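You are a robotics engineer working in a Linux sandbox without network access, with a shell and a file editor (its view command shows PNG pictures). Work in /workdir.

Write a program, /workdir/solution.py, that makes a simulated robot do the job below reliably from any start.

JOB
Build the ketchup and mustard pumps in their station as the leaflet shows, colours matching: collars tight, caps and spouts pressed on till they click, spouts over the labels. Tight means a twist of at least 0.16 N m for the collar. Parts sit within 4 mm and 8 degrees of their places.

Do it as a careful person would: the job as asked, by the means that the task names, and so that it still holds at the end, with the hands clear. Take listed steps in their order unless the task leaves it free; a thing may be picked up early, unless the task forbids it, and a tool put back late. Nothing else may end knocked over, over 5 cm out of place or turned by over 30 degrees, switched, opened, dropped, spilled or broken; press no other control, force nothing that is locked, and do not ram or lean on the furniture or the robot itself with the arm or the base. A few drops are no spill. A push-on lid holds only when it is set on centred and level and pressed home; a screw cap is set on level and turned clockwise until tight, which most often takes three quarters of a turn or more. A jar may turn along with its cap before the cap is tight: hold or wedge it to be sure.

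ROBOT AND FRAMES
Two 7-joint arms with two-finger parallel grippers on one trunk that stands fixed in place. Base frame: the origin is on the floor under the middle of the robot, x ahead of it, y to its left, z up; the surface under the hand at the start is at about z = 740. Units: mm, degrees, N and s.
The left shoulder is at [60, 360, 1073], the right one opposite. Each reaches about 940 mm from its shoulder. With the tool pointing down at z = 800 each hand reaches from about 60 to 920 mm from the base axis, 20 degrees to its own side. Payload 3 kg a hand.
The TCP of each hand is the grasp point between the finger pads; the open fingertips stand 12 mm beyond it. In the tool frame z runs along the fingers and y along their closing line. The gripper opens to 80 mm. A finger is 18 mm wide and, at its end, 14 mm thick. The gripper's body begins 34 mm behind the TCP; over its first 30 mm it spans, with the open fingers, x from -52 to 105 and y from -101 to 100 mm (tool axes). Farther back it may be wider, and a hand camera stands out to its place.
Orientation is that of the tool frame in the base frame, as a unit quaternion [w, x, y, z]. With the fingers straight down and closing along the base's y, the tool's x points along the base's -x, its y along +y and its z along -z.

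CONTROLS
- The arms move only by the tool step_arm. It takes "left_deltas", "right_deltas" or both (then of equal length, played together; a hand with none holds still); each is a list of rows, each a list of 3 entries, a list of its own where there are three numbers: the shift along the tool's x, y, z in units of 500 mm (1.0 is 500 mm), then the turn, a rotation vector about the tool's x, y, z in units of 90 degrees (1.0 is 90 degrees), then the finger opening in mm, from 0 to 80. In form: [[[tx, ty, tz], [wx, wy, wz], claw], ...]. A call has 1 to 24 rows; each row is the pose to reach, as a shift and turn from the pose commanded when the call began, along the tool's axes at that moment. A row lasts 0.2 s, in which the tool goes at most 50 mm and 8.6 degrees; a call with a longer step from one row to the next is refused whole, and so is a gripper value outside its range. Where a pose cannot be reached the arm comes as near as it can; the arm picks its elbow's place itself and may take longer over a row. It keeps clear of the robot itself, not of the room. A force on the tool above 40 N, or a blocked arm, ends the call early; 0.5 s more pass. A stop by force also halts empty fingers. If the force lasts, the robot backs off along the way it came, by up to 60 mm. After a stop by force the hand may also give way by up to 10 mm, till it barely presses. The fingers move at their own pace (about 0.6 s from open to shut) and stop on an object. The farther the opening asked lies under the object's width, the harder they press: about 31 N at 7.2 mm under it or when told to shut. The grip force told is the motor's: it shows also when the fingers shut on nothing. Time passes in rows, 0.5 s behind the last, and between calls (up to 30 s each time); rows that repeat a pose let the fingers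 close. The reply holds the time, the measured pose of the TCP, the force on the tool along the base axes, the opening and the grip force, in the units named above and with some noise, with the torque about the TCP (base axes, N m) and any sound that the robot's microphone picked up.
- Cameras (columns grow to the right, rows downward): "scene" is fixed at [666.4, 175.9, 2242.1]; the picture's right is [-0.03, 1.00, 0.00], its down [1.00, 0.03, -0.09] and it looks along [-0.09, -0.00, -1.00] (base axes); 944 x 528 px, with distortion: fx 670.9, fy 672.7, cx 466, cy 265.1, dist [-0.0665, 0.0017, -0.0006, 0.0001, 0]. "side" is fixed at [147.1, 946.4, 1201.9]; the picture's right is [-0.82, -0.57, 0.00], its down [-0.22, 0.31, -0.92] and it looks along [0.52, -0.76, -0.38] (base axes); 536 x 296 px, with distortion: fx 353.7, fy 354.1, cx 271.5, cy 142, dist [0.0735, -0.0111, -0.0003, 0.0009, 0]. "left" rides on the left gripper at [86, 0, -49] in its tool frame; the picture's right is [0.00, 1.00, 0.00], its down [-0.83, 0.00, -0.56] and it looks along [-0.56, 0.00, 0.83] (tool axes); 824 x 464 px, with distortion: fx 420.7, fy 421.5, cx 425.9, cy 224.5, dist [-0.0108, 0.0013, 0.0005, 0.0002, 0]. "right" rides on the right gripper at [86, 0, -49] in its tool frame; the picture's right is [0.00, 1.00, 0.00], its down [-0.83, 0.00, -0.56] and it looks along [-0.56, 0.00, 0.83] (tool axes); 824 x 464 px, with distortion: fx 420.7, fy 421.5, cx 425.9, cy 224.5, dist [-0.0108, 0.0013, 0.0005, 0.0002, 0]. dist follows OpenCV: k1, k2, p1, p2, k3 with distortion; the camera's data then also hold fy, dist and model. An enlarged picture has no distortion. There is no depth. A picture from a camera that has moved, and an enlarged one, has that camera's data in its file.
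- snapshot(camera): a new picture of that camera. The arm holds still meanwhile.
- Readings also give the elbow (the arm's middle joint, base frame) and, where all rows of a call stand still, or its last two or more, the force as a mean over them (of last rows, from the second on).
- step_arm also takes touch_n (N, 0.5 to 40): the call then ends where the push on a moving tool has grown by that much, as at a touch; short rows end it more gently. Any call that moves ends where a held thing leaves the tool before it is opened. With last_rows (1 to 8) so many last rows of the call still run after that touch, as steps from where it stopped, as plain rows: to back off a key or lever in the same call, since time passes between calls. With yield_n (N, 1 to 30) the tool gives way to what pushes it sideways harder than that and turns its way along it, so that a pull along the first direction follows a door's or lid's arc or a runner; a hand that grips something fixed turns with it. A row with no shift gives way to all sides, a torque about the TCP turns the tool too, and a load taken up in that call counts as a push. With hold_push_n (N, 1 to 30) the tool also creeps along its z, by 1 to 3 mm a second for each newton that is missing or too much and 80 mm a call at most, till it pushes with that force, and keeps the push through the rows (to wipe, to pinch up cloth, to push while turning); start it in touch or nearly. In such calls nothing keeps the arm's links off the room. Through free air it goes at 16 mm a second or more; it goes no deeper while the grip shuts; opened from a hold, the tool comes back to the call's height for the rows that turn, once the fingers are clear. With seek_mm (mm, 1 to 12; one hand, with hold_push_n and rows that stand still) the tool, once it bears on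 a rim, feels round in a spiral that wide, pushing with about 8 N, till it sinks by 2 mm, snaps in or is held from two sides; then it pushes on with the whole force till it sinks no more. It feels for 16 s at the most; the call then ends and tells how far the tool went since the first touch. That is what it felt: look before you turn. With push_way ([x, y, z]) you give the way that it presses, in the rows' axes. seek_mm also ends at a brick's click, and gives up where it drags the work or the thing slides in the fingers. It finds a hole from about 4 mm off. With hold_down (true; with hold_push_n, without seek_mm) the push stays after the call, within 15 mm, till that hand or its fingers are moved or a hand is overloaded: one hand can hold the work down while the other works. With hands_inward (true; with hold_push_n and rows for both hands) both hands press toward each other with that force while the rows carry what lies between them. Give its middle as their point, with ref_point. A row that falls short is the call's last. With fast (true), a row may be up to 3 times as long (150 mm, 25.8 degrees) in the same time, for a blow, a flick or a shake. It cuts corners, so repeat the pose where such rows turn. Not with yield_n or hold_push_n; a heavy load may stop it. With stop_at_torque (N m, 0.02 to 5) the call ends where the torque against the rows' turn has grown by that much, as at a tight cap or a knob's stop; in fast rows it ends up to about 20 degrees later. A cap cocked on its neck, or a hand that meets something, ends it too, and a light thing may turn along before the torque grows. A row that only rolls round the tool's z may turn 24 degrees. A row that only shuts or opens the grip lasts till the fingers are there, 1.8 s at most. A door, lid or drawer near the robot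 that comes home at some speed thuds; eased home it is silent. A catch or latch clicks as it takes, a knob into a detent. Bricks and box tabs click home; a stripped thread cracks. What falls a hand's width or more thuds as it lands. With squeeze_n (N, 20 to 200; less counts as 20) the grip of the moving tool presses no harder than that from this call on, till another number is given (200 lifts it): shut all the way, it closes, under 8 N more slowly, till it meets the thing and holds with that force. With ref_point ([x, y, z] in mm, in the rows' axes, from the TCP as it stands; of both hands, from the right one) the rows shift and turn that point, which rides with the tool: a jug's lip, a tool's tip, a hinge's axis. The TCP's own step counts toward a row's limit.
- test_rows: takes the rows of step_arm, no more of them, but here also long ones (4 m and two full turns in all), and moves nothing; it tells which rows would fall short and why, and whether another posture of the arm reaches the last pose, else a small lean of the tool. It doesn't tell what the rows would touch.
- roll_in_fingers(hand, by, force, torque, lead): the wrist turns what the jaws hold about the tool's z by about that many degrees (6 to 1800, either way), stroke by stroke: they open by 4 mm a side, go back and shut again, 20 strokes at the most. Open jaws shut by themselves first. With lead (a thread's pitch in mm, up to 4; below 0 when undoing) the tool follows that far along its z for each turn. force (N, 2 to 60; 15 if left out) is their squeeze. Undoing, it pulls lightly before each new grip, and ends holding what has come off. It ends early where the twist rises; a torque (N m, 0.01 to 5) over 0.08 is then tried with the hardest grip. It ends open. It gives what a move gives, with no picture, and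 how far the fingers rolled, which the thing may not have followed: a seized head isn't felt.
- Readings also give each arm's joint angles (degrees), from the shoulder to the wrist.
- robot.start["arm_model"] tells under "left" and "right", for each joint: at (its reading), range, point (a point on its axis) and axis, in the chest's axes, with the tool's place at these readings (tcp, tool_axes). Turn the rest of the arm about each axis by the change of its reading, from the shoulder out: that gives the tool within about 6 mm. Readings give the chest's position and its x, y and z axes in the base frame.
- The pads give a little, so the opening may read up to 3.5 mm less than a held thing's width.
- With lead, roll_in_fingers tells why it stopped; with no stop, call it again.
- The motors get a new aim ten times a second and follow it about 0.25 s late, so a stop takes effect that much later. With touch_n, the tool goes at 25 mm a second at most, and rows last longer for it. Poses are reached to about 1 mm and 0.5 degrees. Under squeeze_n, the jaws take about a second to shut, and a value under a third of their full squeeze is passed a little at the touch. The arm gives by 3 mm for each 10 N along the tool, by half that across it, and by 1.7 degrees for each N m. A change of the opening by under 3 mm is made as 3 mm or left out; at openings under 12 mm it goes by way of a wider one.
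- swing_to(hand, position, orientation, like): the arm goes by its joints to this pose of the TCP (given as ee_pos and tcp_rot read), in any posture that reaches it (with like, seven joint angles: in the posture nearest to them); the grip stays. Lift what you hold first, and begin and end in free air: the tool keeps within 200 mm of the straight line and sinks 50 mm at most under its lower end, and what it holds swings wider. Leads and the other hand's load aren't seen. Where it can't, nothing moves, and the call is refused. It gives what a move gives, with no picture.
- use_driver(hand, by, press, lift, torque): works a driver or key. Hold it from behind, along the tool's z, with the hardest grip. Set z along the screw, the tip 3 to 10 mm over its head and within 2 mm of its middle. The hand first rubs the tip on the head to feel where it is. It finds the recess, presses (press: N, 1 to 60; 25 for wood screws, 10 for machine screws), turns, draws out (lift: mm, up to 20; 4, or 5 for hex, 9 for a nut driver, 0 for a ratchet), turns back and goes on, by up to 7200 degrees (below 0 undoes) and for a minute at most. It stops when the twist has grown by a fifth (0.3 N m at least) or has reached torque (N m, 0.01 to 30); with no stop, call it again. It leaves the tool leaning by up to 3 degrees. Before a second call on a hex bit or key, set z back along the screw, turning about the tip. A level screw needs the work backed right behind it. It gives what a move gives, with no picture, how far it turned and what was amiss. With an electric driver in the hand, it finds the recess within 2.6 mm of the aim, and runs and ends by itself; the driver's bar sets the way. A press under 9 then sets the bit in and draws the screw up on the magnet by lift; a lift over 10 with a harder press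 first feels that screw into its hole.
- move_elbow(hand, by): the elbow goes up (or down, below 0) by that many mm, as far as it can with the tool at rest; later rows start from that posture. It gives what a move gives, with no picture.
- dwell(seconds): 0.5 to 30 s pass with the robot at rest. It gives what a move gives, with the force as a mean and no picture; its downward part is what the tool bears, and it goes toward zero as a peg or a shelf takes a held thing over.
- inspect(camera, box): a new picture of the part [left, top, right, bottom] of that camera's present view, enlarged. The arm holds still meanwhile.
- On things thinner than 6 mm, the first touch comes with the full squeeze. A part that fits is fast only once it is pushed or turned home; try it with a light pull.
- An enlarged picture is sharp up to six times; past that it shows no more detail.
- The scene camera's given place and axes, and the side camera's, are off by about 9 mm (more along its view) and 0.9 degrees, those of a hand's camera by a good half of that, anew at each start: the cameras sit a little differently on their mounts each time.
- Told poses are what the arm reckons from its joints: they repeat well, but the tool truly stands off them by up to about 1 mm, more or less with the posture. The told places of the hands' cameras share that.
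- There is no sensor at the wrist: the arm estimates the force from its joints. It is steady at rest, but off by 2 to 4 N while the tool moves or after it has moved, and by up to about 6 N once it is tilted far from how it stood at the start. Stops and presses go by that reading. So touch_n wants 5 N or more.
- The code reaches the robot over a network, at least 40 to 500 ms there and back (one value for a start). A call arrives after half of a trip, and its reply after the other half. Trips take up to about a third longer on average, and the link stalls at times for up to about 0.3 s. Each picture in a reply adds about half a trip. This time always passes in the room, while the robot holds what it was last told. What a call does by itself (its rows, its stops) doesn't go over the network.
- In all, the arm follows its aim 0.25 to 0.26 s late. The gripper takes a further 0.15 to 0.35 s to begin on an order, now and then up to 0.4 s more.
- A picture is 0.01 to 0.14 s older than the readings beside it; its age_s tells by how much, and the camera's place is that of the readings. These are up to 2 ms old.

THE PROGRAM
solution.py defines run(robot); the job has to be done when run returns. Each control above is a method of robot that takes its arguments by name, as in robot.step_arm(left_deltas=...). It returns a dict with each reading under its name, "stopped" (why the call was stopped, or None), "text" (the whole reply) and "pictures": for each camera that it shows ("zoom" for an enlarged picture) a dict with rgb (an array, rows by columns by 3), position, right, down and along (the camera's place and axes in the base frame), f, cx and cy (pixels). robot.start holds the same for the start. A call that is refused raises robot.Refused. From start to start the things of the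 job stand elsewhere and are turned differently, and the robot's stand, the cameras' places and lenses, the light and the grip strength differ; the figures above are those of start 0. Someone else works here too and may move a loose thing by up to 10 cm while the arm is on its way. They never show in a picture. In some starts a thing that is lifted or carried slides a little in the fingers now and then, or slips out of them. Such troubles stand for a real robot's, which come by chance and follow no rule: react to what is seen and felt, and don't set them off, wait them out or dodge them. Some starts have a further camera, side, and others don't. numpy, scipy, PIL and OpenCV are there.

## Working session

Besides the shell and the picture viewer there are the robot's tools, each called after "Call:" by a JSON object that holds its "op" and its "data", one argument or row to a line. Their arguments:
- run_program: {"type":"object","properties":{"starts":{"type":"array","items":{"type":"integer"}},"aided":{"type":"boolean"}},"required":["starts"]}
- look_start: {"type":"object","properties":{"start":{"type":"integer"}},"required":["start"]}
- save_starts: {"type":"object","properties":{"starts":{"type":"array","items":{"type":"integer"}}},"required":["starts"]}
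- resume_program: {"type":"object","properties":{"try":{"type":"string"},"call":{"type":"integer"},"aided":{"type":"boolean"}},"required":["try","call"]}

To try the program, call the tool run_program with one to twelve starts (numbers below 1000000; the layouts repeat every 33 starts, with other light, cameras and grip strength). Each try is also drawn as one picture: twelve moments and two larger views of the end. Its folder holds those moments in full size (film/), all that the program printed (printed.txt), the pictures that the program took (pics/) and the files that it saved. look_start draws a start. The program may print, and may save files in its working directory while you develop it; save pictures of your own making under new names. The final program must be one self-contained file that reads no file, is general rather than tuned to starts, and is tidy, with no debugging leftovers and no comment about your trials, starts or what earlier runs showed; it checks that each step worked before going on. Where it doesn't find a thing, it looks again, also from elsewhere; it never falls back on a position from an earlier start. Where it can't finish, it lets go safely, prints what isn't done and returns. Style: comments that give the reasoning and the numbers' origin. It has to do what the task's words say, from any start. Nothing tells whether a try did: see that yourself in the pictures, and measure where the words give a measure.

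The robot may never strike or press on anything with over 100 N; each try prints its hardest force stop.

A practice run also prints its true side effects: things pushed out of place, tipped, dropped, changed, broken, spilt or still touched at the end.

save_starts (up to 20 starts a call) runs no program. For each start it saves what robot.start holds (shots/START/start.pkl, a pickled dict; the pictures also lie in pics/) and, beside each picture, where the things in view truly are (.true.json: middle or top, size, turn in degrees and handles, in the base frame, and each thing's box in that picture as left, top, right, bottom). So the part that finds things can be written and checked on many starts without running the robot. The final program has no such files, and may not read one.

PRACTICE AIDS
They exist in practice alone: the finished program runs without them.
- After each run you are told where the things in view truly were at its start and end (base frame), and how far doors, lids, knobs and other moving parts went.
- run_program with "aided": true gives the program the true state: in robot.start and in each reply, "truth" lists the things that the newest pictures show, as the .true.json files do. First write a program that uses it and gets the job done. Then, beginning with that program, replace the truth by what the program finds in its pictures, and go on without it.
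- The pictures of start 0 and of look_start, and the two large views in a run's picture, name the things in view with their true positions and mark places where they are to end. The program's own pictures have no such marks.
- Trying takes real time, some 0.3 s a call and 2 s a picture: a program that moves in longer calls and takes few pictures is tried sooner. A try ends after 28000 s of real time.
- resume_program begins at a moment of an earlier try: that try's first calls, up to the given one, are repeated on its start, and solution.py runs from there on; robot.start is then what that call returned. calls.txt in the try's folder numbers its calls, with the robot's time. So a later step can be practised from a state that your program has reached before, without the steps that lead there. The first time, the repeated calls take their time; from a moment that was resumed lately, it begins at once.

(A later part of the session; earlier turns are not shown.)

```bash
cd /workdir && cat src/g_finding.py src/j_cell.py
```

```text
# ----------------------------------------------------------------------------------------------
# Finding things without a guess.
# ----------------------------------------------------------------------------------------------


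def match_drawing(layer, grid, points, signs, yaws):
    """The place and yaw at which the layer is brightest under the drawing's points of sign +1 and darkest
    under those of sign -1, and that contrast."""
    weights = signs / np.where(signs > 0, np.sum(signs > 0), np.sum(signs < 0))
    half = int(np.linalg.norm(points, axis=1).max() / grid.cell) + 1
    soft = np.pad(cv2.GaussianBlur(layer, (0, 0), 4 / grid.cell), half)
    trials = []
    for yaw in yaws:
        stencil = np.zeros((2 * half + 1,) * 2, np.float32)
        np.add.at(stencil, tuple(np.round(points @ turn(Z, yaw)[:2, :2].T / grid.cell).astype(int).T + half), weights)
        _, value, _, cell = cv2.minMaxLoc(cv2.matchTemplate(soft, stencil, cv2.TM_CCORR))
        trials.append((value, *grid.places(cell[::-1]), yaw))

    def contrast(guess):
        cells = (points @ turn(Z, guess[2])[:2, :2].T + guess[:2] - grid.low[:2]) / grid.cell
        return map_coordinates(layer, cells.T, order=1) @ weights

    guess = np.array(max(trials)[1:])
    best = minimize(lambda g: -contrast(g), guess, method="Nelder-Mead",
                    options=dict(initial_simplex=guess + np.vstack([np.zeros(3), np.diag([3, 3, 1.5])]), xatol=0.02))
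    return shift(*best.x[:2], grid.low[2]) @ turn(Z, best.x[2]), -best.fun


def frames(*rectangles):
    """Points round rectangles that are given by x and y range, sign last; and each point's sign."""
    lines = [evenly(box(x, y, (0, 0))[0, [0, 1, 2, 3, 0], :2], 3) for x, y, _ in rectangles]
    return np.vstack(lines), np.repeat([r[2] for r in rectangles], [len(line) for line in lines])


def level(views, shade, low, high, z, cell=2, known=Solid()):
    """One level of votes, and its grid."""
    grid = Grid((*low[:2], z), (*high[:2], z), cell)
    return grid.vote(views, shade, known)[..., 0], grid


def find_station(views, low, high, least=0.28):
    """The station by the outer edge of its top, turned so that the labels fit; None if that edge has too little
    contrast. An empty station gives about 0.5, one with pumps in it 0.2."""
    edges, grid = level(views, "edge", low, high, STATION_TOP, 1.5)
    # An edge at this very height leaves a thin line; all else leaves broad smears, which the top-hat filter drops.
    lines = cv2.morphologyEx(edges, cv2.MORPH_TOPHAT, np.ones((5, 5)))
    drawing = frames(((-132, 132), (-62, 62), 1), ((-140, 140), (-70, 70), -1), ((-4, 4), (-50, 50), -1))
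    T, contrast = match_drawing(lines, grid, *drawing, range(0, 180, 3))

    def labels_seen(T):
        seen = 0
        for colour, x in WELLS.items():
            points = apply(T, np.mgrid[x - 35:x + 35:8j, -62:-61, -55:-30:4j].reshape(3, -1).T)
            for view in views:
                pixels = view.project(points)[0]
                if apply(inverse(T), view.eye)[1] < -62:
                    seen += np.sum(lookup(view.shade(colour, points[0]), pixels[None])[0] * view.covers(pixels))
        return seen

    return max(T, T @ turn(Z, 180), key=labels_seen) if contrast > least else None


def find_furniture(views, low, high):
    """The table's extent, and the solid of the table and all that stands on and round it for good.

    The racks and the leaflet stand out against the table's blue. A can and a pan take up its far
    corners, and there may be a wall behind any edge but the near one.
    """
    blue, grid = level(views, "blue", low, high, TABLE)
    labels = cv2.connectedComponents(cv2.morphologyEx((blue > 0.5).astype(np.uint8), cv2.MORPH_OPEN, np.ones((3, 3))))[1]
    top = grid.places(np.argwhere(np.isin(labels, np.flatnonzero(np.bincount(labels.flat) > 2000)[1:])))
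    low, high = np.percentile(top, [0.2, 99.8], axis=0)

    def footprint(z, length, width, x, y):
        blue, grid = level(views, "blue", (x[0], y[0]), (x[1], y[1]), z)
        drawing = frames(*(((-length / 2 - d, length / 2 + d), (-width / 2 - d, width / 2 + d), np.sign(d)) for d in (-40, -8, -2, 2, 8)))
        return match_drawing(blue, grid, *drawing, range(-45, 45, 3))[0]

    rack = [RACK_PLATE, *RACK_FITTINGS]
    furniture = LEAFLET.at(footprint(TABLE, 192, 420, (high[0] - 300, high[0]), (low[1], high[1])))
    for side, y in (1, (0, high[1])), (-1, (low[1], 50)):
        furniture += Solid(*(piece * [1, side, 1] for piece in rack)).at(footprint(RACK_TOP, 280, 240, (low[0], high[0] - 150), y))
    far = (high[0] - 190, high[0])
    return low, high, furniture + Solid(box((low[0] - 5, 2000), (-2000, 2000), (0, TABLE)),
                                        box(far, (low[1], low[1] + 200), (TABLE, TABLE + 160)),
                                        box(far, (high[1] - 235, high[1]), (TABLE, TABLE + 110)),
                                        box((high[0], 2000), (-2000, 2000), (0, 2000)),
                                        box((low[0], 2000), (-2000, low[1] - 10), (0, 2000)),
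                                        box((low[0], 2000), (high[1] + 10, 2000), (0, TABLE + 200)))


def guesses(kind, votes, grid, count):
    """Different poses in which the kind fills voted cells and has empty ones round it: the best upright
    one, then the best of any turn."""
    # The votes are compared with the part's own cells, both blurred so that a rough turn will do.
    own = Grid(kind.shown.low.min(0) - 12, kind.shown.high.max(0) + 12, grid.cell)
    places = own.places(np.argwhere(np.ones(own.shape)))
    ideal = gaussian_filter(ramp(-kind.shown.distances(places), -2, 2).reshape(own.shape), 1.2).ravel()
    chance = ideal * np.linalg.norm(places - kind.middle, axis=1) ** (3 if kind is BODY else 1.5)
    sample = np.random.default_rng(0).choice(len(places), 100, replace=False, p=chance / chance.sum())
    places, ideal = places[sample], ideal[sample, None].astype(np.float32)
    margin = 100 // grid.cell
    blurred = np.pad(gaussian_filter(ramp(votes, 0.55, 0.85), 1.2), margin)
    strides = np.array(blurred.strides) // blurred.itemsize
    cells = np.argwhere(votes > 0.65)
    crowding = gaussian_filter(votes * (votes > 0.65), (25 if kind is BODY else 3) / grid.cell, mode="constant")[tuple(cells.T)]
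    cells = cells[np.argsort(-crowding)[:4000:4 if kind is BODY else 3]]
    # Directions spread evenly over the sphere by the golden angle; the body's plate is alike on both sides.
    ups = 300 if kind is BODY else 100
    tilts = [np.eye(4)] + [turn(Z, 137.5 * k) @ turn(Y, np.degrees(np.arccos(1 - (2 * k + 1) / ups))) for k in range(ups)]
    turns = [tilt @ turn(Z, spin) @ shift(-kind.middle) for tilt in tilts[:ups // 2 if kind is BODY else None] for spin in kind.spins]
    starts, scores = (cells + margin) @ strides, []
    for R in turns:
        excess = blurred.ravel()[starts + (np.round(apply(R, places) / grid.cell).astype(int) @ strides)[:, None]] - ideal
        # Where few views meet, the votes are fatter than the part; too little weighs more than too much.
        scores.append(np.exp(-np.mean(np.maximum(0.3 * excess, -excess) ** 2, 0) / np.mean(ideal ** 2)))
    scores, chosen = np.array(scores), []
    tips = np.array([apply(R, [kind.middle + 30 * Z, kind.shown.pieces[-1].mean((0, 1))]) for R in turns])
    while len(chosen) < count and scores.any():
        among = scores if chosen else scores[:len(kind.spins)]
        r, c = np.unravel_index(np.argmax(among), among.shape)
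        chosen.append(shift(grid.places(cells[c])) @ turns[r])
        close = np.linalg.norm(cells - cells[c], axis=1) * grid.cell < 20
        scores[:, close] *= np.where(np.linalg.norm(tips - tips[r], axis=2).max(1) < 15, 0, 0.95)[:, None]
    return chosen


def right_way_round(kind, shade, T, views, known):
    """Of the poses that have nearly this outline, the one whose marks show best; and its share."""
    rivals = [fit(kind, shade, T @ other, views, leeway(30, 40), (6, 4, 3, 2), known) for other in (np.eye(4), *kind.alike)]

    def likelihood(T, share):
        # Parts lie upside down only after a fall.
        return share + (0.4 * marks_seen(kind, shade, T, views, known) + 0.03 * T[2, 2]) * bool(kind.alike) - (not has_room(kind, T, known))

    return max(rivals, key=lambda rival: likelihood(*rival))


def has_room(kind, T, known):
    """Whether the pose leaves all else in peace, within the errors of a far view."""
    cores = np.array([piece.mean((0, 1)) for piece in kind.solid.pieces])
    return known.distances(apply(T, cores)).min() > -1 and known.distances(apply(T, kind.skin)).min() > -6


def find_parts(wanted, shade, views, grid, known):
    """Poses for the wanted kinds of one shade, as far as they show: triples of kind, pose and share.

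    A small part fits into the cells of a larger one, so each round takes its finds out of the votes.
    """
    wanted, found = list(wanted), []
    for least in (0.5, 0.42, 0.35) if shade == "steel" else (0.78, 0.65, 0.5):
        if not wanted:
            break
        votes = grid.vote(views, shade, known)
        cells = np.argwhere(votes > 0.3)
        votes[tuple(cells[distances_in_lots(known, grid.places(cells)) < 2].T)] = 0
        trials = [(kind, *fit(kind, shade, T, views, leeway(30, 40), (20, 20, 14, 8, 5, 3) if kind is BODY else (10, 8, 5, 3), known))
                  for kind in dict.fromkeys(wanted) for T in guesses(kind, votes, grid, 5)]
        # Most parts stand upright, and a squat one may have been fitted on its side.
        trials += [(kind, *fit(kind, shade, shift(apply(T, kind.middle) - kind.middle), views, leeway(30, 10), (6, 4, 3), known))
                   for kind, T, share in trials if kind in (COLLAR, CAP) and share > 0.5 and T[2, 2] < 0.98]
        for kind, T, share in sorted(trials, key=lambda trial: -trial[2]):
            if kind in wanted and share > least - 0.1 and known.distances(apply(T, [kind.middle]))[0] > 0:
                T, share = right_way_round(kind, shade, T, views, known)
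                if share > least and has_room(kind, T, known):
                    wanted.remove(kind)
                    found.append((kind, T, share))
                    known += kind.solid.at(T, shade)
    return found


def distances_in_lots(solid, points):
    return np.concatenate([np.zeros(0)] + [solid.distances(points[k:k + 2000]) for k in range(0, len(points), 2000)])


def find_balls(count, views, low, high, known):
    """Poses and scores of balls that rest on the table, a rack, the station or a pump's plate."""
    trials = []
    for floor in TABLE, RACK_TOP, STATION_TOP, STATION_TOP + 5:
        edges, grid = level(views, "edge", low, high, floor + 7, 2, known)
        blobs = cv2.GaussianBlur(edges, (0, 0), 2) - cv2.GaussianBlur(edges, (0, 0), 6)
        peaks = grid.places(np.argwhere((blobs == cv2.dilate(blobs, np.ones((5, 5)))) & (blobs > 0.08)))
        for x, y in peaks:
            centre = np.array([x, y, floor + 7])
            above, below = known.distances(np.array([centre, centre - 9 * Z]))
            if above > 4 and below < 0:
                trials.append(fit_ball(centre, views, known, 7))
    found = []
    for T, score in sorted(trials, key=lambda trial: -trial[1]):
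        if len(found) < count and score > 0.35 and known.distances(T[None, :3, 3])[0] > 5:
            found.append((BALL, T, score))
            known += BALL.solid.at(T)
    return found
# ----------------------------------------------------------------------------------------------
# The work cell: what is where, and the looks that find it out.
# ----------------------------------------------------------------------------------------------

# Tool poses for the left arm's survey (x, y, z, azimuth, lean, roll); the right arm's are their mirror images.
# The first three show the leaflet, whose print serves the calibration. The others were chosen so that each
# spot of the table is seen from several sides, past the racks and the station.
SURVEY = [(690, 60, 1100, 0, -45, -45), (690, 60, 1100, 0, -30, 0), (690, 60, 1100, 0, -45, 45),
          (650, 110, 1050, 90, 0, 0), (450, 150, 1050, 0, 0, 0), (450, 350, 1050, 0, -15, 0), (450, 440, 1130, 0, 0, 0),
          (590, 440, 1050, -45, 0, 0), (660, 150, 1050, -90, -15, 0), (800, 440, 1090, -135, 0, 0),
          (800, 440, 1050, -180, 15, 0), (800, 150, 1130, -180, 15, 0), (660, 150, 1130, -180, 30, 0)]
# No hand gets down to the table farther ahead than this.
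FARTHEST = 965


def aimed(place, azimuth, lean):
    """The leaning tool pose, at the height for swings, whose camera looks at the place."""
    camera = leaning((0, 0, CRUISE), azimuth, lean) @ CAMERA
    seen = camera[:3, 3] + camera[:3, 2] * (place[2] - camera[2, 3]) / camera[2, 2]
    return leaning(place - seen + CRUISE * Z, azimuth, lean)


class Part:
    def __init__(self, kind, shade):
        self.kind, self.shade, self.built, self.clicked = kind, shade, False, False
        # The place is the pose in the holder's tool frame, or in the base frame; None while the part is missing.
        self.place, self.holder, self.width, self.last_seen = None, None, 0, None
        # What went wrong so far: tool poses, places where the part wasn't to be had, and mishaps in its present hold.
        self.failures, self.letdowns, self.fumbles = [], [], 0

    def __str__(self):
        return f"{self.shade} {self.kind.name}"

    @property
    def pose(self):
        return self.place if self.holder is None else self.holder.tool @ self.place

    @pose.setter
    def pose(self, T):
        self.place = T if self.holder is None else inverse(self.holder.tool) @ T

    @property
    def middle(self):
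        return apply(self.pose, self.kind.middle)

    def letdowns_here(self):
        return sum(np.linalg.norm(place - self.middle) < 8 for place in self.letdowns)

    def lose(self):
        self.place, self.holder, self.last_seen = None, None, self.middle
        self.built, self.clicked, self.fumbles = False, False, 0


class Cell:
    def __init__(self, robot):
        self.robot, self.reading, self.sounds = robot, robot.start, ""
        self.arms = [Arm(self, side) for side in ("left", "right")]
        self.parts = [Part(kind, colour) for kind in (BODY, SPOUT, PLUNGER, COLLAR, CAP) for colour in COLOURS]
        self.parts += [Part(kind, "steel") for kind in [SPRING] * 2 + [BALL] * 4]
        self.room, self.station, self.station_in_doubt = Solid(box((0, 2000), (-2000, 2000), (0, TABLE))), None, False
        self.tour_offsets = cycle([(0, 25, 0), (-50, -30, 0), (30, 60, 30)])
        # The corners of the part of the table that the hands reach.
        self.low = self.high = None

    def part(self, kind, colour):
        return next(part for part in self.parts if part.kind is kind and part.shade == colour)

    def solid(self, *without):
        """All that is known, but for the given parts."""
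        solid = self.room if self.station is None else self.room + STATION.at(self.station)
        return sum((part.kind.solid.at(part.pose, part.shade) for part in self.parts if part.pose is not None and part not in without), solid)

    def move_built(self, motion, pump=None):
        """Moves what is built in at that pump's place, or else the station with all in it."""
        for part in self.parts:
            if part.built and (pump is None or np.linalg.norm(part.pose[:2, 3] - pump[:2]) < 60):
                part.pose = motion @ part.pose
        if pump is None:
            self.station = motion @ self.station

    def views_from(self, arm, poses):
        views = []
        for T in poses:
            with suppress(Setback):
                arm.swing(T)
                views.append(arm.look())
        return views

    def tour(self):
        """Views of the whole table; each tour takes them from slightly other places."""
        offset = next(self.tour_offsets)
        return [view for arm in self.arms for view in self.views_from(
            arm, [leaning(np.add([x, arm.outward * y, z], offset), arm.outward * azimuth, lean) @ turn(Z, arm.outward * roll)
                  for x, y, z, azimuth, lean, roll in SURVEY])]

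    def survey(self, views):
        """Calibrates with the views of a tour, and finds all things in them."""
        calibrate(self.arms, views)
        self.low, self.high, self.room = find_furniture(views, (350, -850), (1250, 900))
        self.high[0] = min(self.high[0], FARTHEST)
        self.station = find_station(views, self.low, self.high)
        if self.station is not None:
            self.identify(views, self.low, self.high)

    def identify(self, views, low, high):
        """Seeks the missing parts between these corners. Large kinds come first: they hide the small ones."""
        grid = Grid((*(low - 40), TABLE + 2), (*high, TABLE + (180 if any(part.built for part in self.parts) else 140)), 4)
        for kinds in [BODY], [SPOUT, PLUNGER, COLLAR, CAP], [SPRING], [BALL]:
            for shade in *COLOURS, "steel":
                missing = [part for part in self.parts if part.pose is None and part.kind in kinds and part.shade == shade]
                if missing:
                    finds = (find_balls(len(missing), views, low, high, self.solid()) if BALL in kinds else
                             find_parts([part.kind for part in missing], shade, views, grid, self.solid()))
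                    for kind, T, share in finds:
                        # A round part is spun till its x is level: so is then a grasp of azimuth 0 or 90.
                        T = T @ turn(Z, heading(T[2]) + 90) if kind.round else T
                        next(part for part in missing if part.kind is kind and part.pose is None).pose = rested(kind, T, 8)
                        log("found", shade, kind.name, T[:3, 3], T[:3, 2] * 100, round(share, 2), truth(kind, T))

    def doubt(self, part):
        """Takes a part off the map. A place that disappoints again and again holds something else."""
        part.letdowns.append(part.middle)
        if part.letdowns_here() == 4:
            self.room += part.kind.solid.at(part.pose)
        part.lose()

    def confirm(self, part, view):
        """Checks in a close view that a part is still there, and corrects its place. One view can't tell the
        distance, least of all to a spring's blurred outline; what counts is the place between the fingers."""
        kind, known, doubt = part.kind, self.solid(part), 0.15 if part.kind is SPRING else 0.7
        if kind is BALL:
            T, share = fit_ball(part.middle, [view], known, 5)
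            T = shift((T[:3, 3] - part.middle) / 2) @ part.pose
        else:
            T, share = fit(kind, part.shade, part.pose, [view], leeway((doubt, 2, doubt), 2 * doubt, view.tool), (6, 3, 2), known)
        log("confirm", part, T[:3, 3], round(share, 2), "moved", (apply(T, kind.middle) - part.middle) @ view.tool[:3, :3], truth(kind, T, view.tool))
        if share > (0.35 if part.shade == "steel" else 0.6):
            part.pose = T
        # If other views have found the part here again, they are right.
        elif not part.letdowns_here():
            self.doubt(part)
            raise Setback(f"the {part} isn't where it was")

    def refit_pump(self, colour, view):
        """Refits a pump's plate, which is level and at a known height. Tells whether it shows."""
        body = self.part(BODY, colour)
        T, share = fit(BODY, colour, body.pose, [view], leeway((10, 10, 0.4), (0.1, 0.1, 5)), (10, 6, 3, 2), self.solid(body))
        log("pump", colour, T[:3, 3], round(share, 2), "moved", T[:3, 3] - body.pose[:3, 3], round(apart(T, body.pose)[1], 1), truth(BODY, T))
        self.station_in_doubt = share < 0.6
        # A pump has some play in its well; beyond that it is the station that has moved.
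        if not self.station_in_doubt:
            self.move_built(T @ inverse(body.pose), None if max(apart(T, body.pose)) > 2 else body.pose[:3, 3])
        return not self.station_in_doubt

    def measure_pump(self, colour, view):
        if not self.refit_pump(colour, view):
            raise Setback(f"the {colour} pump isn't where it was")

    def views_round(self, place):
        """Views of a place from all sides that the nearest empty hand can get to."""
        arm = min(self.arms, key=lambda arm: (arm.load is not None, -arm.outward * place[1]))
        poses = []
        for azimuth in np.arange(75, -226, -60) * arm.outward:
            options = [aimed([*place[:2], TABLE], azimuth, lean) for lean in (0, 15, 30, 45, -15)]
            poses += [T for T in options if arm.postures(T, self.solid())][:1]
        return self.views_from(arm, poses)

    def surroundings(self, place, reach):
        """Views round a place and then of the whole table, each with the corners of what they show."""
        if place is not None:
            place = np.clip(place[:2], self.low, self.high)
            yield self.views_round(place), np.maximum(place - reach, self.low), np.minimum(place + reach, self.high)
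        yield self.tour(), self.low, self.high

    def search(self, part):
        """Looks for a missing part, first round the place where it was last."""
        place, part.last_seen = part.last_seen, None
        for views, low, high in self.surroundings(place, 200):
            self.identify(views, low, high)
            if part.pose is not None:
                break

    def search_station(self):
        for views, low, high in self.surroundings(self.station[:3, 3], 280):
            T = find_station(views, low, high, 0.12)
            if T is not None:
                # The labels may not show in these views, and nobody turns the station round.
                T = min(T, T @ turn(Z, 180), key=lambda T: apart(T, self.station)[1])
                log("station", T[:3, 3], "moved", apart(T, self.station))
                self.move_built(T @ inverse(self.station))
                self.station_in_doubt = False
                return
        raise Setback("the station is nowhere to be seen")
```

```bash
cd /workdir && cat src/b_kinematics.py src/i_arm.py src/j_steps.py
```

```text
# ----------------------------------------------------------------------------------------------
# Arm kinematics, from the model that the robot gives. Joint angles are radians here.
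# ----------------------------------------------------------------------------------------------


def swept_angle(axis, a, b):
    """The turn about the axis that brings a towards b."""
    return np.arctan2(np.cross(a, b) @ axis, np.sum(a * b, -1) - (a @ axis) * (b @ axis))


def turns_for(axis, vector, onto, value):
    """Both turns of the vector about the axis after which its part along `onto` has that value."""
    fixed = (vector @ axis) * (axis @ onto)
    a, b = vector @ onto - fixed, np.cross(axis, vector) @ onto
    with np.errstate(invalid="ignore", divide="ignore"):
        spread = np.arccos((value - fixed) / np.hypot(a, b))
    return np.arctan2(b, a) + np.stack([spread, -spread])


def rotated(R, v):
    return (R @ v[..., None])[..., 0]


class Chain:
    def __init__(self, start, side):
        model = start["arm_model"][side]
        chest = pose(np.array(start["chest axes"]).T, start["chest position"])
        self.zero = np.radians(model["at"])
        self.low, self.high = np.radians(model["range"]).T
        self.points = apply(chest, model["point"])
        self.axes = unit(np.array(model["axis"]) @ chest[:3, :3].T)
        self.tool = chest @ pose(Rotation.from_matrix(np.array(model["tool_axes"]).T).as_matrix(), model["tcp"])
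        self.wrist = apply(inverse(self.tool), self.points[4])
        self.length = np.linalg.norm(np.diff(self.points[[0, 3, 4]], axis=0), axis=1).sum()

    def forward(self, q):
        """Tool pose, and each joint's point and axis, for one posture or an array of them."""
        T, points, axes = pose(position=np.zeros(q.shape[:-1] + (3,))), [], []
        for i, (point, axis) in enumerate(zip(self.points, self.axes)):
            points.append(T[..., :3, :3] @ point + T[..., :3, 3])
            axes.append(T[..., :3, :3] @ axis)
            R = spin(axis, q[..., i] - self.zero[i])
            T = T @ pose(R, point - R @ point)
        return T @ self.tool, np.stack(points, -2), np.stack(axes, -2)

    def drift(self, q, offsets):
        """The motion from the told to the true tool pose, if the joints' zeros are off by these milliradians."""
        return self.forward(q + offsets / 1000)[0] @ inverse(self.forward(q)[0])

    def spine(self, q):
        """Points inside the links, from the elbow by the wrist to the last joint's housing."""
        T, points, _ = self.forward(q)
        return np.vstack([np.linspace(points[3], points[4], 4), apply(T, self.wrist[2] * Z)])

    def overreach(self, T):
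        """By how much the arm is too short for a pose, or for each of an array of them."""
        shoulder = inverse(T)[..., :3, :] @ np.r_[self.points[0], 1]
        beside = np.linalg.norm(shoulder[..., :2], axis=-1) - np.linalg.norm(self.wrist[:2])
        return np.hypot(beside, shoulder[..., 2] - self.wrist[2]) - (self.length - 3)

    def room(self, q):
        """Degrees left to the nearest joint limit."""
        return np.degrees(np.minimum(q - self.low, self.high - q).min(-1))

    def postures(self, T):
        """Postures that reach T, the most comfortable first.

        With the last joint chosen the rest is closed form: the shoulder-to-wrist distance gives the
        elbow, the shoulder's place as seen from the hand gives the wrist, and what is left of the
        rotation gives the three shoulder joints.
        """
        axes, shoulder, elbow, wrist, flange = self.axes, *self.points[[0, 3, 4, 6]]
        motion = T @ inverse(self.tool)
        t7 = np.arange(self.low[6], self.high[6], np.radians(3)) - self.zero[6]
        seen = spin(axes[6], t7) @ (apply(inverse(motion), shoulder) - flange) + flange - wrist
        fore, upper = wrist - elbow, shoulder - elbow
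        t4 = turns_for(axes[3], fore, upper, (fore @ fore + upper @ upper - np.sum(seen ** 2, -1)) / 2)
        t4 = np.fmax(*np.radians(wrap(np.degrees(t4 + self.zero[3])))) - self.zero[3]
        unbent = spin(axes[3], -t4) @ upper - fore
        t6 = turns_for(axes[5], seen, axes[4], unbent @ axes[4])
        t5 = swept_angle(axes[4], rotated(spin(axes[5], t6), seen), unbent)
        outer = spin(axes[3], t4) @ spin(axes[4], t5) @ spin(axes[5], t6) @ spin(axes[6], t7)
        inner = motion[:3, :3] @ np.swapaxes(outer, -1, -2)
        t2 = turns_for(axes[1], axes[2], axes[0], inner @ axes[2] @ axes[0])
        t1 = swept_angle(axes[0], spin(axes[1], t2) @ axes[2], inner @ axes[2])
        t3 = swept_angle(axes[2], axes[1], rotated(spin(axes[1], -t2) @ spin(axes[0], -t1), inner @ axes[1]))
        q = np.stack(np.broadcast_arrays(t1, t2, t3, t4, t5, t6, t7), -1).reshape(-1, 7) + self.zero
        q = q[np.isfinite(q).all(1)]
        q = (q - self.low) % (2 * np.pi) + self.low
        # Keep to the family of postures with the upper arm ahead of the trunk and the wrist unflipped:
        # between these the joints have short ways.
        q = q[(self.room(q) > 4) & (np.abs(q[:, [0, 2, 4]]) < np.radians([115, 115, 135])).all(1)]
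        return q[np.argsort(self.strain(q))]

    def strain(self, q):
        """Grows with a swung-out elbow, a twisted forearm, a stretched arm and joints near their ends."""
        degrees = np.degrees(q)
        near_end = np.maximum(0, 1 - np.degrees(np.minimum(q - self.low, self.high - q)) / 25)
        stretched = np.maximum(0, 1 - (degrees[..., 3] - 27) / 30)
        return np.sum((degrees[..., [0, 2, 4]] / [110, 110, 130]) ** 2, -1) + 3 * np.sum(near_end ** 2, -1) + 2 * stretched ** 2

    def follow(self, q, poses):
        """The postures on a way of closely spaced poses, as far as the joints can go with room to spare."""
        postures = []
        for T in poses:
            for _ in range(12):
                F, points, axes = self.forward(q)
                # 300 mm weigh as much as one radian.
                error = np.r_[(T[:3, 3] - F[:3, 3]) / 300, rotation_vector(T @ inverse(F))]
                if np.linalg.norm(error) < 1e-3:
                    break
                J = np.vstack([np.cross(axes, F[:3, 3] - points).T / 300, axes.T])
                q = q + J.T @ np.linalg.solve(J @ J.T + 1e-3 * np.eye(6), error)
            # At 27 degrees the elbow is stretched out.
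            if np.linalg.norm(error) > 2e-3 or self.room(q) < 4 or q[3] < np.radians(32):
                break
            postures.append(q)
        return postures
# ----------------------------------------------------------------------------------------------
# An arm: its readings, its moves, and the room that it needs.
# ----------------------------------------------------------------------------------------------

# Swings begin and end with the TCP this high. They may sink by 50 mm, a held part hangs up to 95 mm
# lower, and a finished pump stands 180 mm above the table.
CRUISE = TABLE + 300
# A hand comes in along its fingers from this far: on a thing at rest, and on one in the other hand.
NEAR, FAR = 55, 130
# The fingers open this much wider than a part to take it, and to let it go.
TAKING, LETTING = 9, 7
# The force reading is up to 4 N off in motion; the station slides at about 14 N from the side.
TOUCH = 8
HAND_SKIN = HAND.skin(7)


class Setback(Exception):
    """Something went wrong that a new look and a new try may mend."""


class Refusal(Setback):
    """The robot didn't make a move."""


@lru_cache(None)
def finger_skin(opening):
    return fingers(opening).skin(3.5)


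def clearance(solid, T, opening, thinnings=(14, 1)):
    """The room between the solid and a hand at T, up to 6 mm. The hand's body is known 2 mm less well than its fingers."""
    for thinning in thinnings:
        room = min(solid.distances(apply(T, finger_skin(opening)[::thinning]), 6).min(),
                   solid.distances(apply(T, HAND_SKIN[::thinning]), 8).min() - 2)
        if room < -2:
            break
    return room


class Arm:
    def __init__(self, cell, side):
        self.cell, self.side, self.chain = cell, side, Chain(cell.robot.start, side)
        self.outward = 1 if side == "left" else -1
        self.rest = leaning([340, 400 * self.outward, CRUISE + 80], 0, 0)
        self.camera, self.offsets, self.opening = CAMERA, np.zeros(7), 80

    def reading(self, name):
        return np.array(self.cell.reading[f"{self.side}_{name}"])

    @property
    def told(self):
        return pose(Rotation.from_quat(np.roll(self.reading("tcp_rot"), -1)).as_matrix(), self.reading("ee_pos"))

    @property
    def tool(self):
        return self.chain.drift(self.posture, self.offsets) @ self.told

    @property
    def posture(self):
        return np.radians(self.reading("joint angles"))

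    @property
    def gap(self):
        return float(self.reading("finger_gap"))

    @property
    def load(self):
        return next((part for part in self.cell.parts if part.holder is self), None)

    @property
    def other(self):
        return next(arm for arm in self.cell.arms if arm is not self)

    def hand(self):
        return (HAND + fingers(self.gap)).at(self.tool)

    def solid(self):
        """The hand and the arm from the elbow on as a pipe."""
        spine = self.chain.spine(self.posture)
        return self.hand() + Solid(*pipe(spine[[0, 3]], 65), *pipe(spine[3:], 65), *pipe(apply(self.tool, [-290 * Z, -150 * Z]), 55))

    def has_room(self, q, solid, margin):
        """Whether hand, load, wrist and elbow keep that far from the solid in this posture."""
        skin = [HAND_SKIN[::5], finger_skin(self.opening)[::5]] + ([apply(self.load.place, self.load.kind.skin)] if self.load else [])
        # The links are 60 mm thick round their joints.
        return (solid.distances(apply(self.chain.forward(q)[0], np.vstack(skin)), margin).min() >= margin
                and solid.distances(self.chain.spine(q), margin + 60).min() >= margin + 60)

    def postures(self, T, solid):
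        """A few different postures for T. The robot finds no way out of some with the wrist bent backward."""
        options = self.chain.postures(T)
        options = options[np.argsort(self.chain.strain(options) + 1.5 * (options[:, 5] < np.radians(12)))]
        chosen = []
        for q in options[:40]:
            if len(chosen) < 3 and all(np.abs(q - p).max() > 0.3 for p in chosen) and solid.distances(self.chain.spine(q), 80).min() >= 80:
                chosen.append(q)
        return chosen

    def reach(self, ways, solid):
        """For ways of poses that start alike: a posture from which the arm can follow them all, and the one
        at the end of the first way; None if there is none."""
        for q in self.postures(ways[0][0], solid) if self.chain.overreach(np.concatenate(ways)).max() < 0 else []:
            followed = []
            for way in ways:
                poses = [T for A, B in zip(way, way[1:]) for T in between(A, B, 60, 20)]
                followed.append(self.chain.follow(q, poses))
                if len(followed[-1]) < len(poses):
                    break
            else:
                return q, followed[0][-1]
        return None

    def call(self, control, **arguments):
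        """Calls a control and keeps its readings; a lost load or a bump is a setback."""
        try:
            reply = self.cell.reading = getattr(self.cell.robot, control)(**arguments)
        except self.cell.robot.Refused as refusal:
            raise Refusal(f"the robot refused a move: {refusal}") from refusal
        stopped = reply["stopped"] or ""
        self.cell.sounds += " ".join(re.findall(r"heard:.*", reply["text"]))
        log(self.side, control, self.tool[:3, 3], "F", self.reading("force"), "M", self.reading("ft_torque") * 100, "gap", self.gap, stopped, *re.findall(r"(?m)^(?!left_|right_|chest|time|stopped|left joints|right joints).+", reply["text"]))
        for arm in self.cell.arms:
            # A held thing reads up to 3.5 mm under its width.
            part = arm.load
            if part and (arm.gap < part.width - 5 or arm is self and "left the tool" in stopped):
                part.lose()
                raise Setback(f"the {part} slipped out of the {arm.side} hand")
        if "limit" in stopped or "block" in stopped:
            raise Setback(f"the {self.side} arm met something")
        return stopped

    def play(self, poses, openings=None, **options):
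        """Goes through the poses, a row each. Gives the reason if it was stopped on the way."""
        openings, stopped = openings or [self.opening] * len(poses), ""
        self.opening = openings[-1]
        for k in range(0, len(poses), 24):
            steps = [inverse(self.tool) @ T for T in poses[k:k + 24]]
            rows = [[(D[:3, 3] / 500).tolist(), (rotation_vector(D) / (np.pi / 2)).tolist(), float(opening)]
                    for D, opening in zip(steps, openings[k:])]
            stopped = stopped or self.call("step_arm", **{f"{self.side}_deltas": rows}, **options)
        return stopped

    def rows_through(self, *way):
        """Poses on straight lines through these, well within a row's limits."""
        return [T for A, B in zip([self.tool, *way], way) for T in between(A, B, 40, 7.5)]

    def move(self, *way):
        """Rows count from the commanded pose, which a press leaves deeper than the tool: a second call makes up for that."""
        self.play(self.rows_through(*way))
        if apart(self.tool, way[-1])[0] > 6:
            self.play(self.rows_through(way[-1]))
        if apart(self.tool, way[-1])[0] > 15:
            raise Setback(f"the {self.side} arm fell short")

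    def feel_way(self, T):
        """Goes towards T till it touches something. A stop is tried once more, as the force reading wavers."""
        for _ in range(2):
            start = self.tool
            stopped = self.play(self.rows_through(T), touch_n=TOUCH)
            if not stopped or min(apart(self.tool, T)[0], apart(self.tool, start)[0]) < 1.5 or np.linalg.norm(self.reading("force")) > TOUCH:
                break

    def set_fingers(self, opening):
        self.play([self.tool], [opening])

    def press(self, newtons, **options):
        """Pushes straight down with this force for two seconds."""
        self.play([self.tool] * 10, hold_push_n=newtons, push_way=(-self.tool[2, :3]).tolist(), **options)

    def let_go(self, distance=NEAR):
        """Opens the fingers if they are shut, and draws them back."""
        if self.opening == 0:
            self.set_fingers(min(80, self.gap + LETTING + 1.5))
        self.move(back(self.tool, distance))

    def way_out(self, *way):
        """The way, continued straight up past the pumps and on to the height for swings. There it is drawn in if the
        arm would stretch: the wrist lies 210 mm behind the TCP, and is at ease within 700 mm of the shoulder."""
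        inward = (self.chain.points[0] - back(way[-1], 210)[:3, 3]) * [1, 1, 0]
        pull = max(0, np.linalg.norm(inward) - 700) * unit(inward)
        return [*way, raised(way[-1], CRUISE - 70), shift(pull) @ raised(way[-1], CRUISE)]

    def rise(self):
        if self.tool[2, 3] < CRUISE - 30:
            self.move(*self.way_out(self.tool)[1:])

    def descend(self, T):
        self.move(raised(T, CRUISE - 70), T)

    def park(self):
        if apart(self.tool, self.rest)[0] > 30:
            self.swing(self.rest, beside_other=True)

    def routes(self, ends):
        """Ways through joint space to one of these postures: first straight, then by a stop at which each joint has
        done its own share of the way, and which strays ever farther."""
        chance = np.random.default_rng(int(self.cell.reading["time"]))
        yield from ([end] for end in ends)
        for stray, end in zip(np.linspace(0, 0.8, 400), cycle(ends)):
            stop = self.posture + chance.random(7) * (end - self.posture) + chance.normal(0, stray, 7)
            if self.chain.room(stop) > 10 and stop[3] > np.radians(45):
                yield [stop, end]

    def is_free(self, route, solid):
        """Whether the route is clear of the solid, and keeps to the bounds within which the robot swings."""
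        legs = [np.linspace(a, b, 13) for a, b in zip([self.posture, *route], route)]
        for leg in legs:
            path = self.chain.forward(leg)[0][:, :3, 3]
            aside = np.linalg.norm(path[:, None] - np.linspace(path[0], path[-1], 25), axis=2).min(1)
            if aside.max() > 195 or path[:, 2].min() < path[[0, -1], 2].min() - 48:
                return False
        return all(self.has_room(q, solid, 15) for q in np.vstack([leg[1:] for leg in legs])[:-1])

    def swing(self, T, like=None, beside_other=False):
        """Through free air to T. The other arm makes room unless it is meant to be near."""
        self.rise()
        line = np.linspace(self.tool[:3, 3], T[:3, 3], 8)
        if not beside_other and self.other.solid().distances(np.vstack([line, line + 200 * Z]), 260).min() < 260:
            self.other.park()
        solid = self.cell.solid(self.load) + self.other.solid()
        routes = self.routes(([] if like is None else [like]) + self.postures(T, solid))
        # The robot refuses a way on which it would meet itself.
        for route in islice((route for route in routes if self.is_free(route, solid)), 25):
            with suppress(Refusal):
                for aim, q in zip([*self.chain.forward(np.array(route))[0][:-1], T], route):
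                    self.call("swing_to", hand=self.side, position=aim[:3, 3].tolist(), like=np.degrees(q).tolist(),
                              orientation=np.roll(Rotation.from_matrix(aim[:3, :3]).as_quat(), 1).tolist())
                return
        raise Setback(f"the {self.side} arm finds no way")

    def look(self):
        """A picture of this hand's camera, once the arm is at rest: it follows its aim late."""
        self.call("dwell", seconds=0.5)
        picture = self.cell.robot.snapshot(camera=self.side)["pictures"][self.side]
        return View(picture, self, fingers(self.gap).at(self.tool) + self.other.solid())
# ----------------------------------------------------------------------------------------------
# The leaflet's steps.
# ----------------------------------------------------------------------------------------------

# A part waits this far above its entry, and the hand this far back from there, while it looks at the pump.
HOVER, STAND_OFF = 20, 40
# The plunger's rod ends this high above the plate.
ROD_TOP = 67


class Step:
    """A kind's place on one pump. Heights are those of the part's origin above the plate's top.

    entry: where it would strike if it were off centre; release: where the hand lets go; seat: where it ends.
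    """

    def __init__(self, colour, name, kind, axis, entry, release, seat):
        self.colour, self.name, self.kind, self.axis = colour, f"{colour} pump's {name}", kind, axis
        self.entry, self.release, self.seat = entry, release, seat
        # The part in work, whether it went missing right over its place, and how far it has been screwed.
        self.part, self.dropped, self.turned = None, False, 0

    def frame(self, cell, height):
        """The part's pose on its way in, at that height."""
        body = cell.part(BODY, self.colour)
        return (body.pose if body.built else cell.station @ shift(WELLS[self.colour], 0, 5)) @ self.axis @ shift(0, 0, height)

    def settle(self, cell):
        self.part.holder, self.part.place, self.part.built = None, self.frame(cell, self.seat), True


def leaflet_steps():
    # The fingertips reach up to 8 mm past a ball's middle; a spring is guided once 30 mm of it are in the barrel.
    steps = [("body", BODY, AXIS, 85, 0, 0),
             ("barrel ball", BALL, BARREL, NECK + 10, NECK + 10, -77),
             ("spring", SPRING, BARREL, NECK + 35, NECK + 5, -43),
             ("plunger", PLUNGER, BARREL, NECK, -8, -8),
             ("collar", COLLAR, BARREL, ROD_TOP, 16, 12),
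             ("cap", CAP, BARREL, ROD_TOP, 55, 55),
             ("outlet ball", BALL, OUTLET, NECK + 10, NECK + 10, 7),
             ("spout", SPOUT, OUTLET, NECK, 3.5, 3.5)]
    return [Step(colour, *step) for step in steps for colour in COLOURS]
```

```bash
cd /workdir && cat src/k_planning.py
```

```text
# ----------------------------------------------------------------------------------------------
# Planning: by which hand and grasp a part is taken, handed over and put in.
# Costs have no unit: 1 is a clear drawback, such as a lean of 55 degrees.
# ----------------------------------------------------------------------------------------------

HAND_OVER_COST = 6


class Plan(SimpleNamespace):
    """The outcome of a search."""


def cheapest(trials):
    """Best-first search. A trial is a first cost and a generator, which yields a further cost after each of
    its ever dearer checks (infinite if that fails), and last its plan. Each check passed earns a head start,
    so that the search doesn't weigh all that is nearly as good."""
    heap = [(cost, k, cost, trial) for k, (cost, trial) in enumerate(trials) if cost < np.inf]
    heapq.heapify(heap)
    while heap:
        rank, k, cost, trial = heapq.heappop(heap)
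        outcome = next(trial)
        if isinstance(outcome, Plan):
            outcome.cost = cost
            return outcome
        if outcome < np.inf:
            heapq.heappush(heap, (rank + outcome - 0.06, k, cost + outcome, trial))
    return None


def crowding(solid, poses, opening, least=0.8):
    """The cost of a hand's poses that come within 5 mm of the solid; infinite under the least room."""
    room = 5
    for T in poses:
        room = min(room, clearance(solid, T, opening))
        if room < least:
            return np.inf
    return 2 * (1 - room / 5) ** 2


def lean_of(T):
    return np.degrees(np.arccos(np.clip(-T[..., 2, 2], -1, 1)))


def awkwardness(arm, T, failures):
    """The costs of tool poses that lean, turn the camera from the robot, lie far over or have failed before."""
    cost = (lean_of(T) / 55) ** 2 + 0.05 * (1 + T[..., 0, 0]) + np.maximum(0, 50 - arm.outward * T[..., 1, 3]) / 400
    for failed in failures:
        cost = cost + 2 * (np.abs(T - failed) / [0.6, 0.6, 0.6, 30] < 1).all((-1, -2))
    return np.where(arm.chain.overreach(T) < 0, cost, np.inf)


def reaching(arm, ways, solid):
    """The cost of the posture for these ways, and the posture at the first way's end."""
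    postures = arm.reach(ways, solid)
    return (np.inf, None) if postures is None else (max(0, arm.chain.strain(postures[0]) - 0.8) / 2, postures[1])


class Grasp:
    """A tool pose in a part's frame. On a round part, the grasps of a family differ only by their azimuth."""

    def __init__(self, kind, tool, width, cost=0.0, family=None):
        self.kind, self.tool, self.width, self.cost, self.family = kind, tool, width, cost, family or self

    @cached_property
    def fit_cost(self):
        """Whether the hand comes in and shuts without touching the part elsewhere."""
        if self.family is not self:
            return self.family.fit_cost
        if clearance(self.kind.solid, self.tool, self.width + 3) < 0.3:
            return np.inf
        return crowding(self.kind.solid, (back(self.tool, mm) for mm in (0, 15, 35)), self.width + TAKING) / 2


def grasp_across(kind, grip, azimuth, lean, height, x, z):
    """The grasp across a round place that has its axis' point of that height at (x, z) on the pads."""
    frame, width, low, high = grip
    tool = leaning((0, 0, height), azimuth, lean) @ shift(-x, 0, -z)
    # The pads span 8 mm to either side, and from 7 mm behind the TCP to 10 mm beyond it. A long line of
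    # contact through their middle holds best, and near the part's middle.
    x, _, z = apply(inverse(tool), np.arange(low, high + 0.1)[:, None] * Z).T
    touching = np.sum((np.abs(x) <= 8) & (z >= -7) & (z <= 10))
    lever = np.linalg.norm(apply(frame, height * Z) - kind.middle)
    return Grasp(kind, frame @ tool, width, max(0, 1 - touching / 15) + np.hypot(x, z / 2).min() / 12 + lever / 150)


@lru_cache(None)
def grasps(kind):
    """An even choice of the kind's grasps, and their tool poses as one array."""
    found = []
    for grip in kind.grips:
        frame, _, low, high = grip
        turns = [frame @ turn(Z, azimuth) @ inverse(frame) for azimuth in range(15, 360, 15)]
        for height in np.linspace(low + 2.5, high - 2.5, int(np.sqrt(high - low - 4))):
            for lean in range(-60, 61, 6) if kind is BALL else range(-180, 180, 15):
                for x, z in (0, 0), (0, 4), (0, 7.5), (-5.5, 7.5), (5.5, 7.5):
                    first = grasp_across(kind, grip, 0, lean, height, x, z)
                    found += [first] + [Grasp(kind, T @ first.tool, first.width, first.cost, first if kind.round else None) for T in turns]
    return found, np.array([grasp.tool for grasp in found])


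def way_in(T):
    """Poses on the way to a grasp and away from it with the part."""
    return [*(back(T, mm) for mm in (15, 35, NEAR)), *(up(P, mm) for mm in (25, 55, 90, 130) for P in (T, back(T, NEAR)))]


def roomiest_grasps(cell, part):
    """Grasps between those of the even choice that leave the hand the most room."""
    def shortage(numbers, grip, arm):
        grasp = grasp_across(kind, grip, *numbers)
        T, opening = part.pose @ grasp.tool, grasp.width + TAKING
        room = min(clearance(solid, P, opening, (3,)) for P in (T, back(T, 30), up(T, 40)))
        fingertips = solid.distances(apply(T, finger_skin(opening))).min()
        return (max(0, 1 - fingertips) + max(0, 1 - clearance(kind.solid, grasp.tool, opening, (3,))) - room
                + max(0, arm.chain.overreach(T) + 6) / 2)

    kind, solid, found = part.kind, cell.solid(part), []
    for arm, grip in product(cell.arms, kind.grips):
        bounds = [(-180, 180), (-180, 180), (grip[2] + 2.5, grip[3] - 2.499), (-6, 6), (0, 8)]
        best = differential_evolution(shortage, bounds, args=(grip, arm), popsize=12, maxiter=50, tol=0, polish=False, seed=len(part.letdowns))
        found += [grasp_across(kind, grip, *numbers) for numbers in best.population]
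    return found, np.array([grasp.tool for grasp in found])


def picking(cell, part, onward_costs=lambda arm, grasp: cycle([0]), tight=True):
    """The hand and grasp for a part where it lies."""
    def trial(arm, grasp, T, least, onward):
        opening = grasp.width + TAKING
        # The ground's height is well known: it is enough to miss it.
        yield np.inf if clearance(solid, T, opening) < least else crowding(solid, [up(T, 4)], opening, least) + grasp.fit_cost
        yield np.inf if clearance(solid, T, grasp.width) < least else next(onward)
        yield crowding(solid, way_in(T), opening, least)
        cost, posture = reaching(arm, ways := [arm.way_out(T, back(T, NEAR)), arm.way_out(T)], solid)
        yield cost
        yield next(onward)
        yield Plan(arm=arm, grasp=grasp, gate=ways[0][-1], posture=posture, least=least)

    def trials(choice, tools, least):
        # Most grasps fail plainly, with the hand from below or a fingertip in the table.
        tools = part.pose @ tools
        tips = tools[:, 2, 3] + 12 * tools[:, 2, 2] - 9 * np.abs(tools[:, 2, 0]) - 23 * np.abs(tools[:, 2, 1])
        possible = np.flatnonzero((lean_of(tools) < 80) & (tips > TABLE + least))
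        for arm in cell.arms:
            for k, cost in zip(possible, awkwardness(arm, tools[possible], part.failures)):
                if cost < np.inf:
                    onward = onward_costs(arm, choice[k])
                    yield cost + choice[k].cost + next(onward), trial(arm, choice[k], tools[k], least, onward)

    solid = cell.solid(part)
    plan = cheapest(trials(*grasps(part.kind), 0.8))
    # In a tight corner the 2 mm that clearance() keeps round the hand's body are given up: it comes in by touch.
    return cheapest(trials(*roomiest_grasps(cell, part), -2)) if plan is None and tight else plan


class Planner:
    """Plans how a step's part gets from a hand into its place, with the things as they stand now."""

    def __init__(self, cell, step):
        self.cell, self.part, self.step, self.kind = cell, step.part, step, step.kind
        self.solid, self.goal = cell.solid(step.part), step.frame(cell, step.release)
        self.placings, self.widths = {}, [grip[1] for grip in self.kind.grips]
        # Held by its tube, a spout tips easily between the pads: that is for an outlet too far off for an upright hand.
        if self.kind is SPOUT:
            socket, tube = self.widths
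            self.widths = [socket]
            if not any(self.placing(arm, grasp) for grasp in self.placeable for arm in cell.arms):
                self.placings, self.widths = {}, [tube]
                del self.placeable

    def upright(self, tool):
        """The grasp as it counts for putting the part in: a spring goes in with the longer end down."""
        return turn(X, 180) @ tool if self.kind is SPRING and tool[2, 3] < 0 else tool

    def choices(self, grasp):
        """The tool poses, in the frame of the part's place, that come to the same for the part."""
        tools = [self.upright(grasp.tool)]
        if self.kind is BALL:
            tools = [leaning((0, 0, 0), 0, lean) @ shift(-inverse(grasp.tool)[:3, 3]) for lean in (0, -15, 15, -30, 30)]
        return np.concatenate([pose(spin(Z, np.radians(range(0, 360, 15) if self.kind.round else [0]))) @ tool for tool in tools])

    def least_placing_cost(self, grasp):
        if grasp.width not in self.widths:
            return HAND_OVER_COST
        return 0 if self.kind is BALL else min((lean_of(self.upright(grasp.tool)) / 55) ** 2, HAND_OVER_COST)

    def placing(self, arm, grasp):
        """How this hand can put the part in, if it can: the tool's pose in the place's frame, and the way there."""
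        def trial(tool):
            T, opening, fall = self.goal @ tool, grasp.width + LETTING, self.step.entry + HOVER - self.step.release
            yield crowding(self.solid, [T], opening)
            yield crowding(self.solid, [*(up(T, mm) for mm in np.arange(15, fall + 30, 20)), *(back(T, mm) for mm in (15, 40, 80))], opening)
            ways = [arm.way_out(T, up(T, fall), back(up(T, fall), STAND_OFF)), arm.way_out(T, back(T, NEAR))]
            cost, posture = reaching(arm, ways, self.solid)
            yield cost
            yield Plan(tool=tool, gate=ways[0][-1], posture=posture)

        if (arm, grasp.family) not in self.placings:
            tools = self.choices(grasp)
            # A hand from below would have to reach through the station.
            costs = np.where(self.least_placing_cost(grasp) < 3.3, awkwardness(arm, self.goal @ tools, self.part.failures), np.inf)
            self.placings[arm, grasp.family] = cheapest(zip(costs, map(trial, tools)))
        return self.placings[arm, grasp.family]

    def onward_costs(self, arm, grasp):
        """What it takes to put the part in from this grasp: a low estimate, and then two ever dearer corrections."""
        yield self.least_placing_cost(grasp)
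        placing = self.placing(arm, grasp)
        yield min(placing.cost if placing else np.inf, HAND_OVER_COST) - self.least_placing_cost(grasp)
        yield 0 if placing or self.meeting(arm, grasp) else HAND_OVER_COST

    @cached_property
    def placeable(self):
        """The grasps with which the hand has room at the part's place."""
        @lru_cache(None)
        def has_room(family):
            return any(clearance(self.solid, self.goal @ tool, family.width + LETTING) > 0.8 for tool in self.choices(family)[::2]) and family.fit_cost < np.inf

        return [grasp for grasp in grasps(self.kind)[0] if self.least_placing_cost(grasp) < 1 and has_room(grasp.family)]

    def meeting(self, giver, held):
        """A grasp with which the other hand can take the part over and put it in, and where it does so."""
        def trial(grasp):
            yield crowding(hand, [grasp.tool], grasp.width - 1)
            yield crowding(hand, (back(grasp.tool, mm) for mm in (0, 15, 35, 70)), grasp.width + TAKING)
            yield grasp.fit_cost
            yield crowding((HAND + fingers(grasp.width)).at(grasp.tool), (back(held.tool, mm) for mm in (15, 35, 70)), held.width + LETTING)
            placing = self.placing(giver.other, grasp)
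            yield placing.cost if placing else np.inf
            place = self.meeting_place(giver, held, grasp)
            yield 0 if place else np.inf
            yield Plan(**vars(place), grasp=grasp)

        hand = (HAND + fingers(held.width) + fingers(held.width + LETTING)).at(held.tool)
        # The wrists are too thick to meet at less than 70 degrees.
        return cheapest((grasp.cost, trial(grasp)) for grasp in self.placeable if grasp.tool[:3, 2] @ held.tool[:3, 2] < 0.34)

    def meeting_place(self, giver, held, grasp):
        """A pose of the part in which both hands come from their own sides, and from above or behind."""
        def trial(T):
            given, taken = T @ held.tool, T @ grasp.tool
            yield crowding(self.solid, [up(given, -30), up(taken, -30)], 80)
            cost, giving = reaching(giver, [[given, given], [given, back(given, FAR)]], self.solid)
            yield cost
            cost, taking = reaching(giver.other, [[taken, back(taken, FAR)]], self.solid)
            yield cost
            yield Plan(pose=T, giving=giving, taking=taking)

        across = unit(grasp.tool[:3, 2] - held.tool[:3, 2]) * giver.outward
        ahead = unit(grasp.tool[:3, 2] + held.tool[:3, 2] + 0.01 * held.tool[:3, 0])
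        frame = pose(Rotation.from_matrix(np.array([np.cross(across, ahead), across, ahead]).T).as_matrix(), held.tool[:3, 3])
        return cheapest((abs(pitch - 150) / 100 + abs(yaw) / 60 + abs(roll) / 60,
                         trial(shift(620, 0, CRUISE) @ turn(Z, yaw) @ turn(X, roll) @ turn(Y, pitch) @ inverse(frame)))
                        for pitch, yaw, roll in product((90, 120, 150, 180), (0, -30, 30), (0, -25, 25)))


def setting_down(cell, part):
    """An upright tool pose in which the held part rests on the table or a rack's plate, clear of all else and of the
    pumps to come; best where the other hand can take it in the same way."""
    def trial(T):
        below = apply(T, skin) * [1, 1, 0]
        floor = RACK_TOP if solid.distances(below + (TABLE + 4) * Z).max() < 0 else TABLE
        # The part may topple or roll when it is let go.
        T, room = up(T, floor), things[floor].distances(below + (floor + 2) * Z, 60).min()
        yield 8 * (1 - room / 60) ** 2 if room > 5 else np.inf
        yield crowding(solid, [up(T, mm) for mm in (6, 40, 80)], part.width + LETTING) + awkwardness(arm, T, part.failures)
        cost, posture = reaching(arm, ways := [arm.way_out(T)], solid)
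        yield cost
        yield min(3, *(reaching(arm.other, [arm.other.way_out(T @ turn(Z, half))], solid)[0] for half in (0, 180)))
        yield Plan(tool=T, gate=ways[0][-1], posture=posture)

    arm, skin = part.holder, apply(part.place, part.kind.skin)
    solid = cell.solid(part) + PUMPS.at(cell.station)
    things = {floor: solid.only(solid.high[:, 2] > floor + 1) for floor in (TABLE, RACK_TOP)}
    return cheapest((np.hypot(x - 570, y + 50 * arm.outward) / 250 + abs(azimuth) / 500, trial(leaning((x, y, max(skin[:, 2].max(), 12)), azimuth, 0)))
                    for x, y, azimuth in product(np.arange(cell.low[0] + 80, 850, 30), np.arange(cell.low[1] + 90, cell.high[1] - 90, 30), range(-135, 181, 45)))
```

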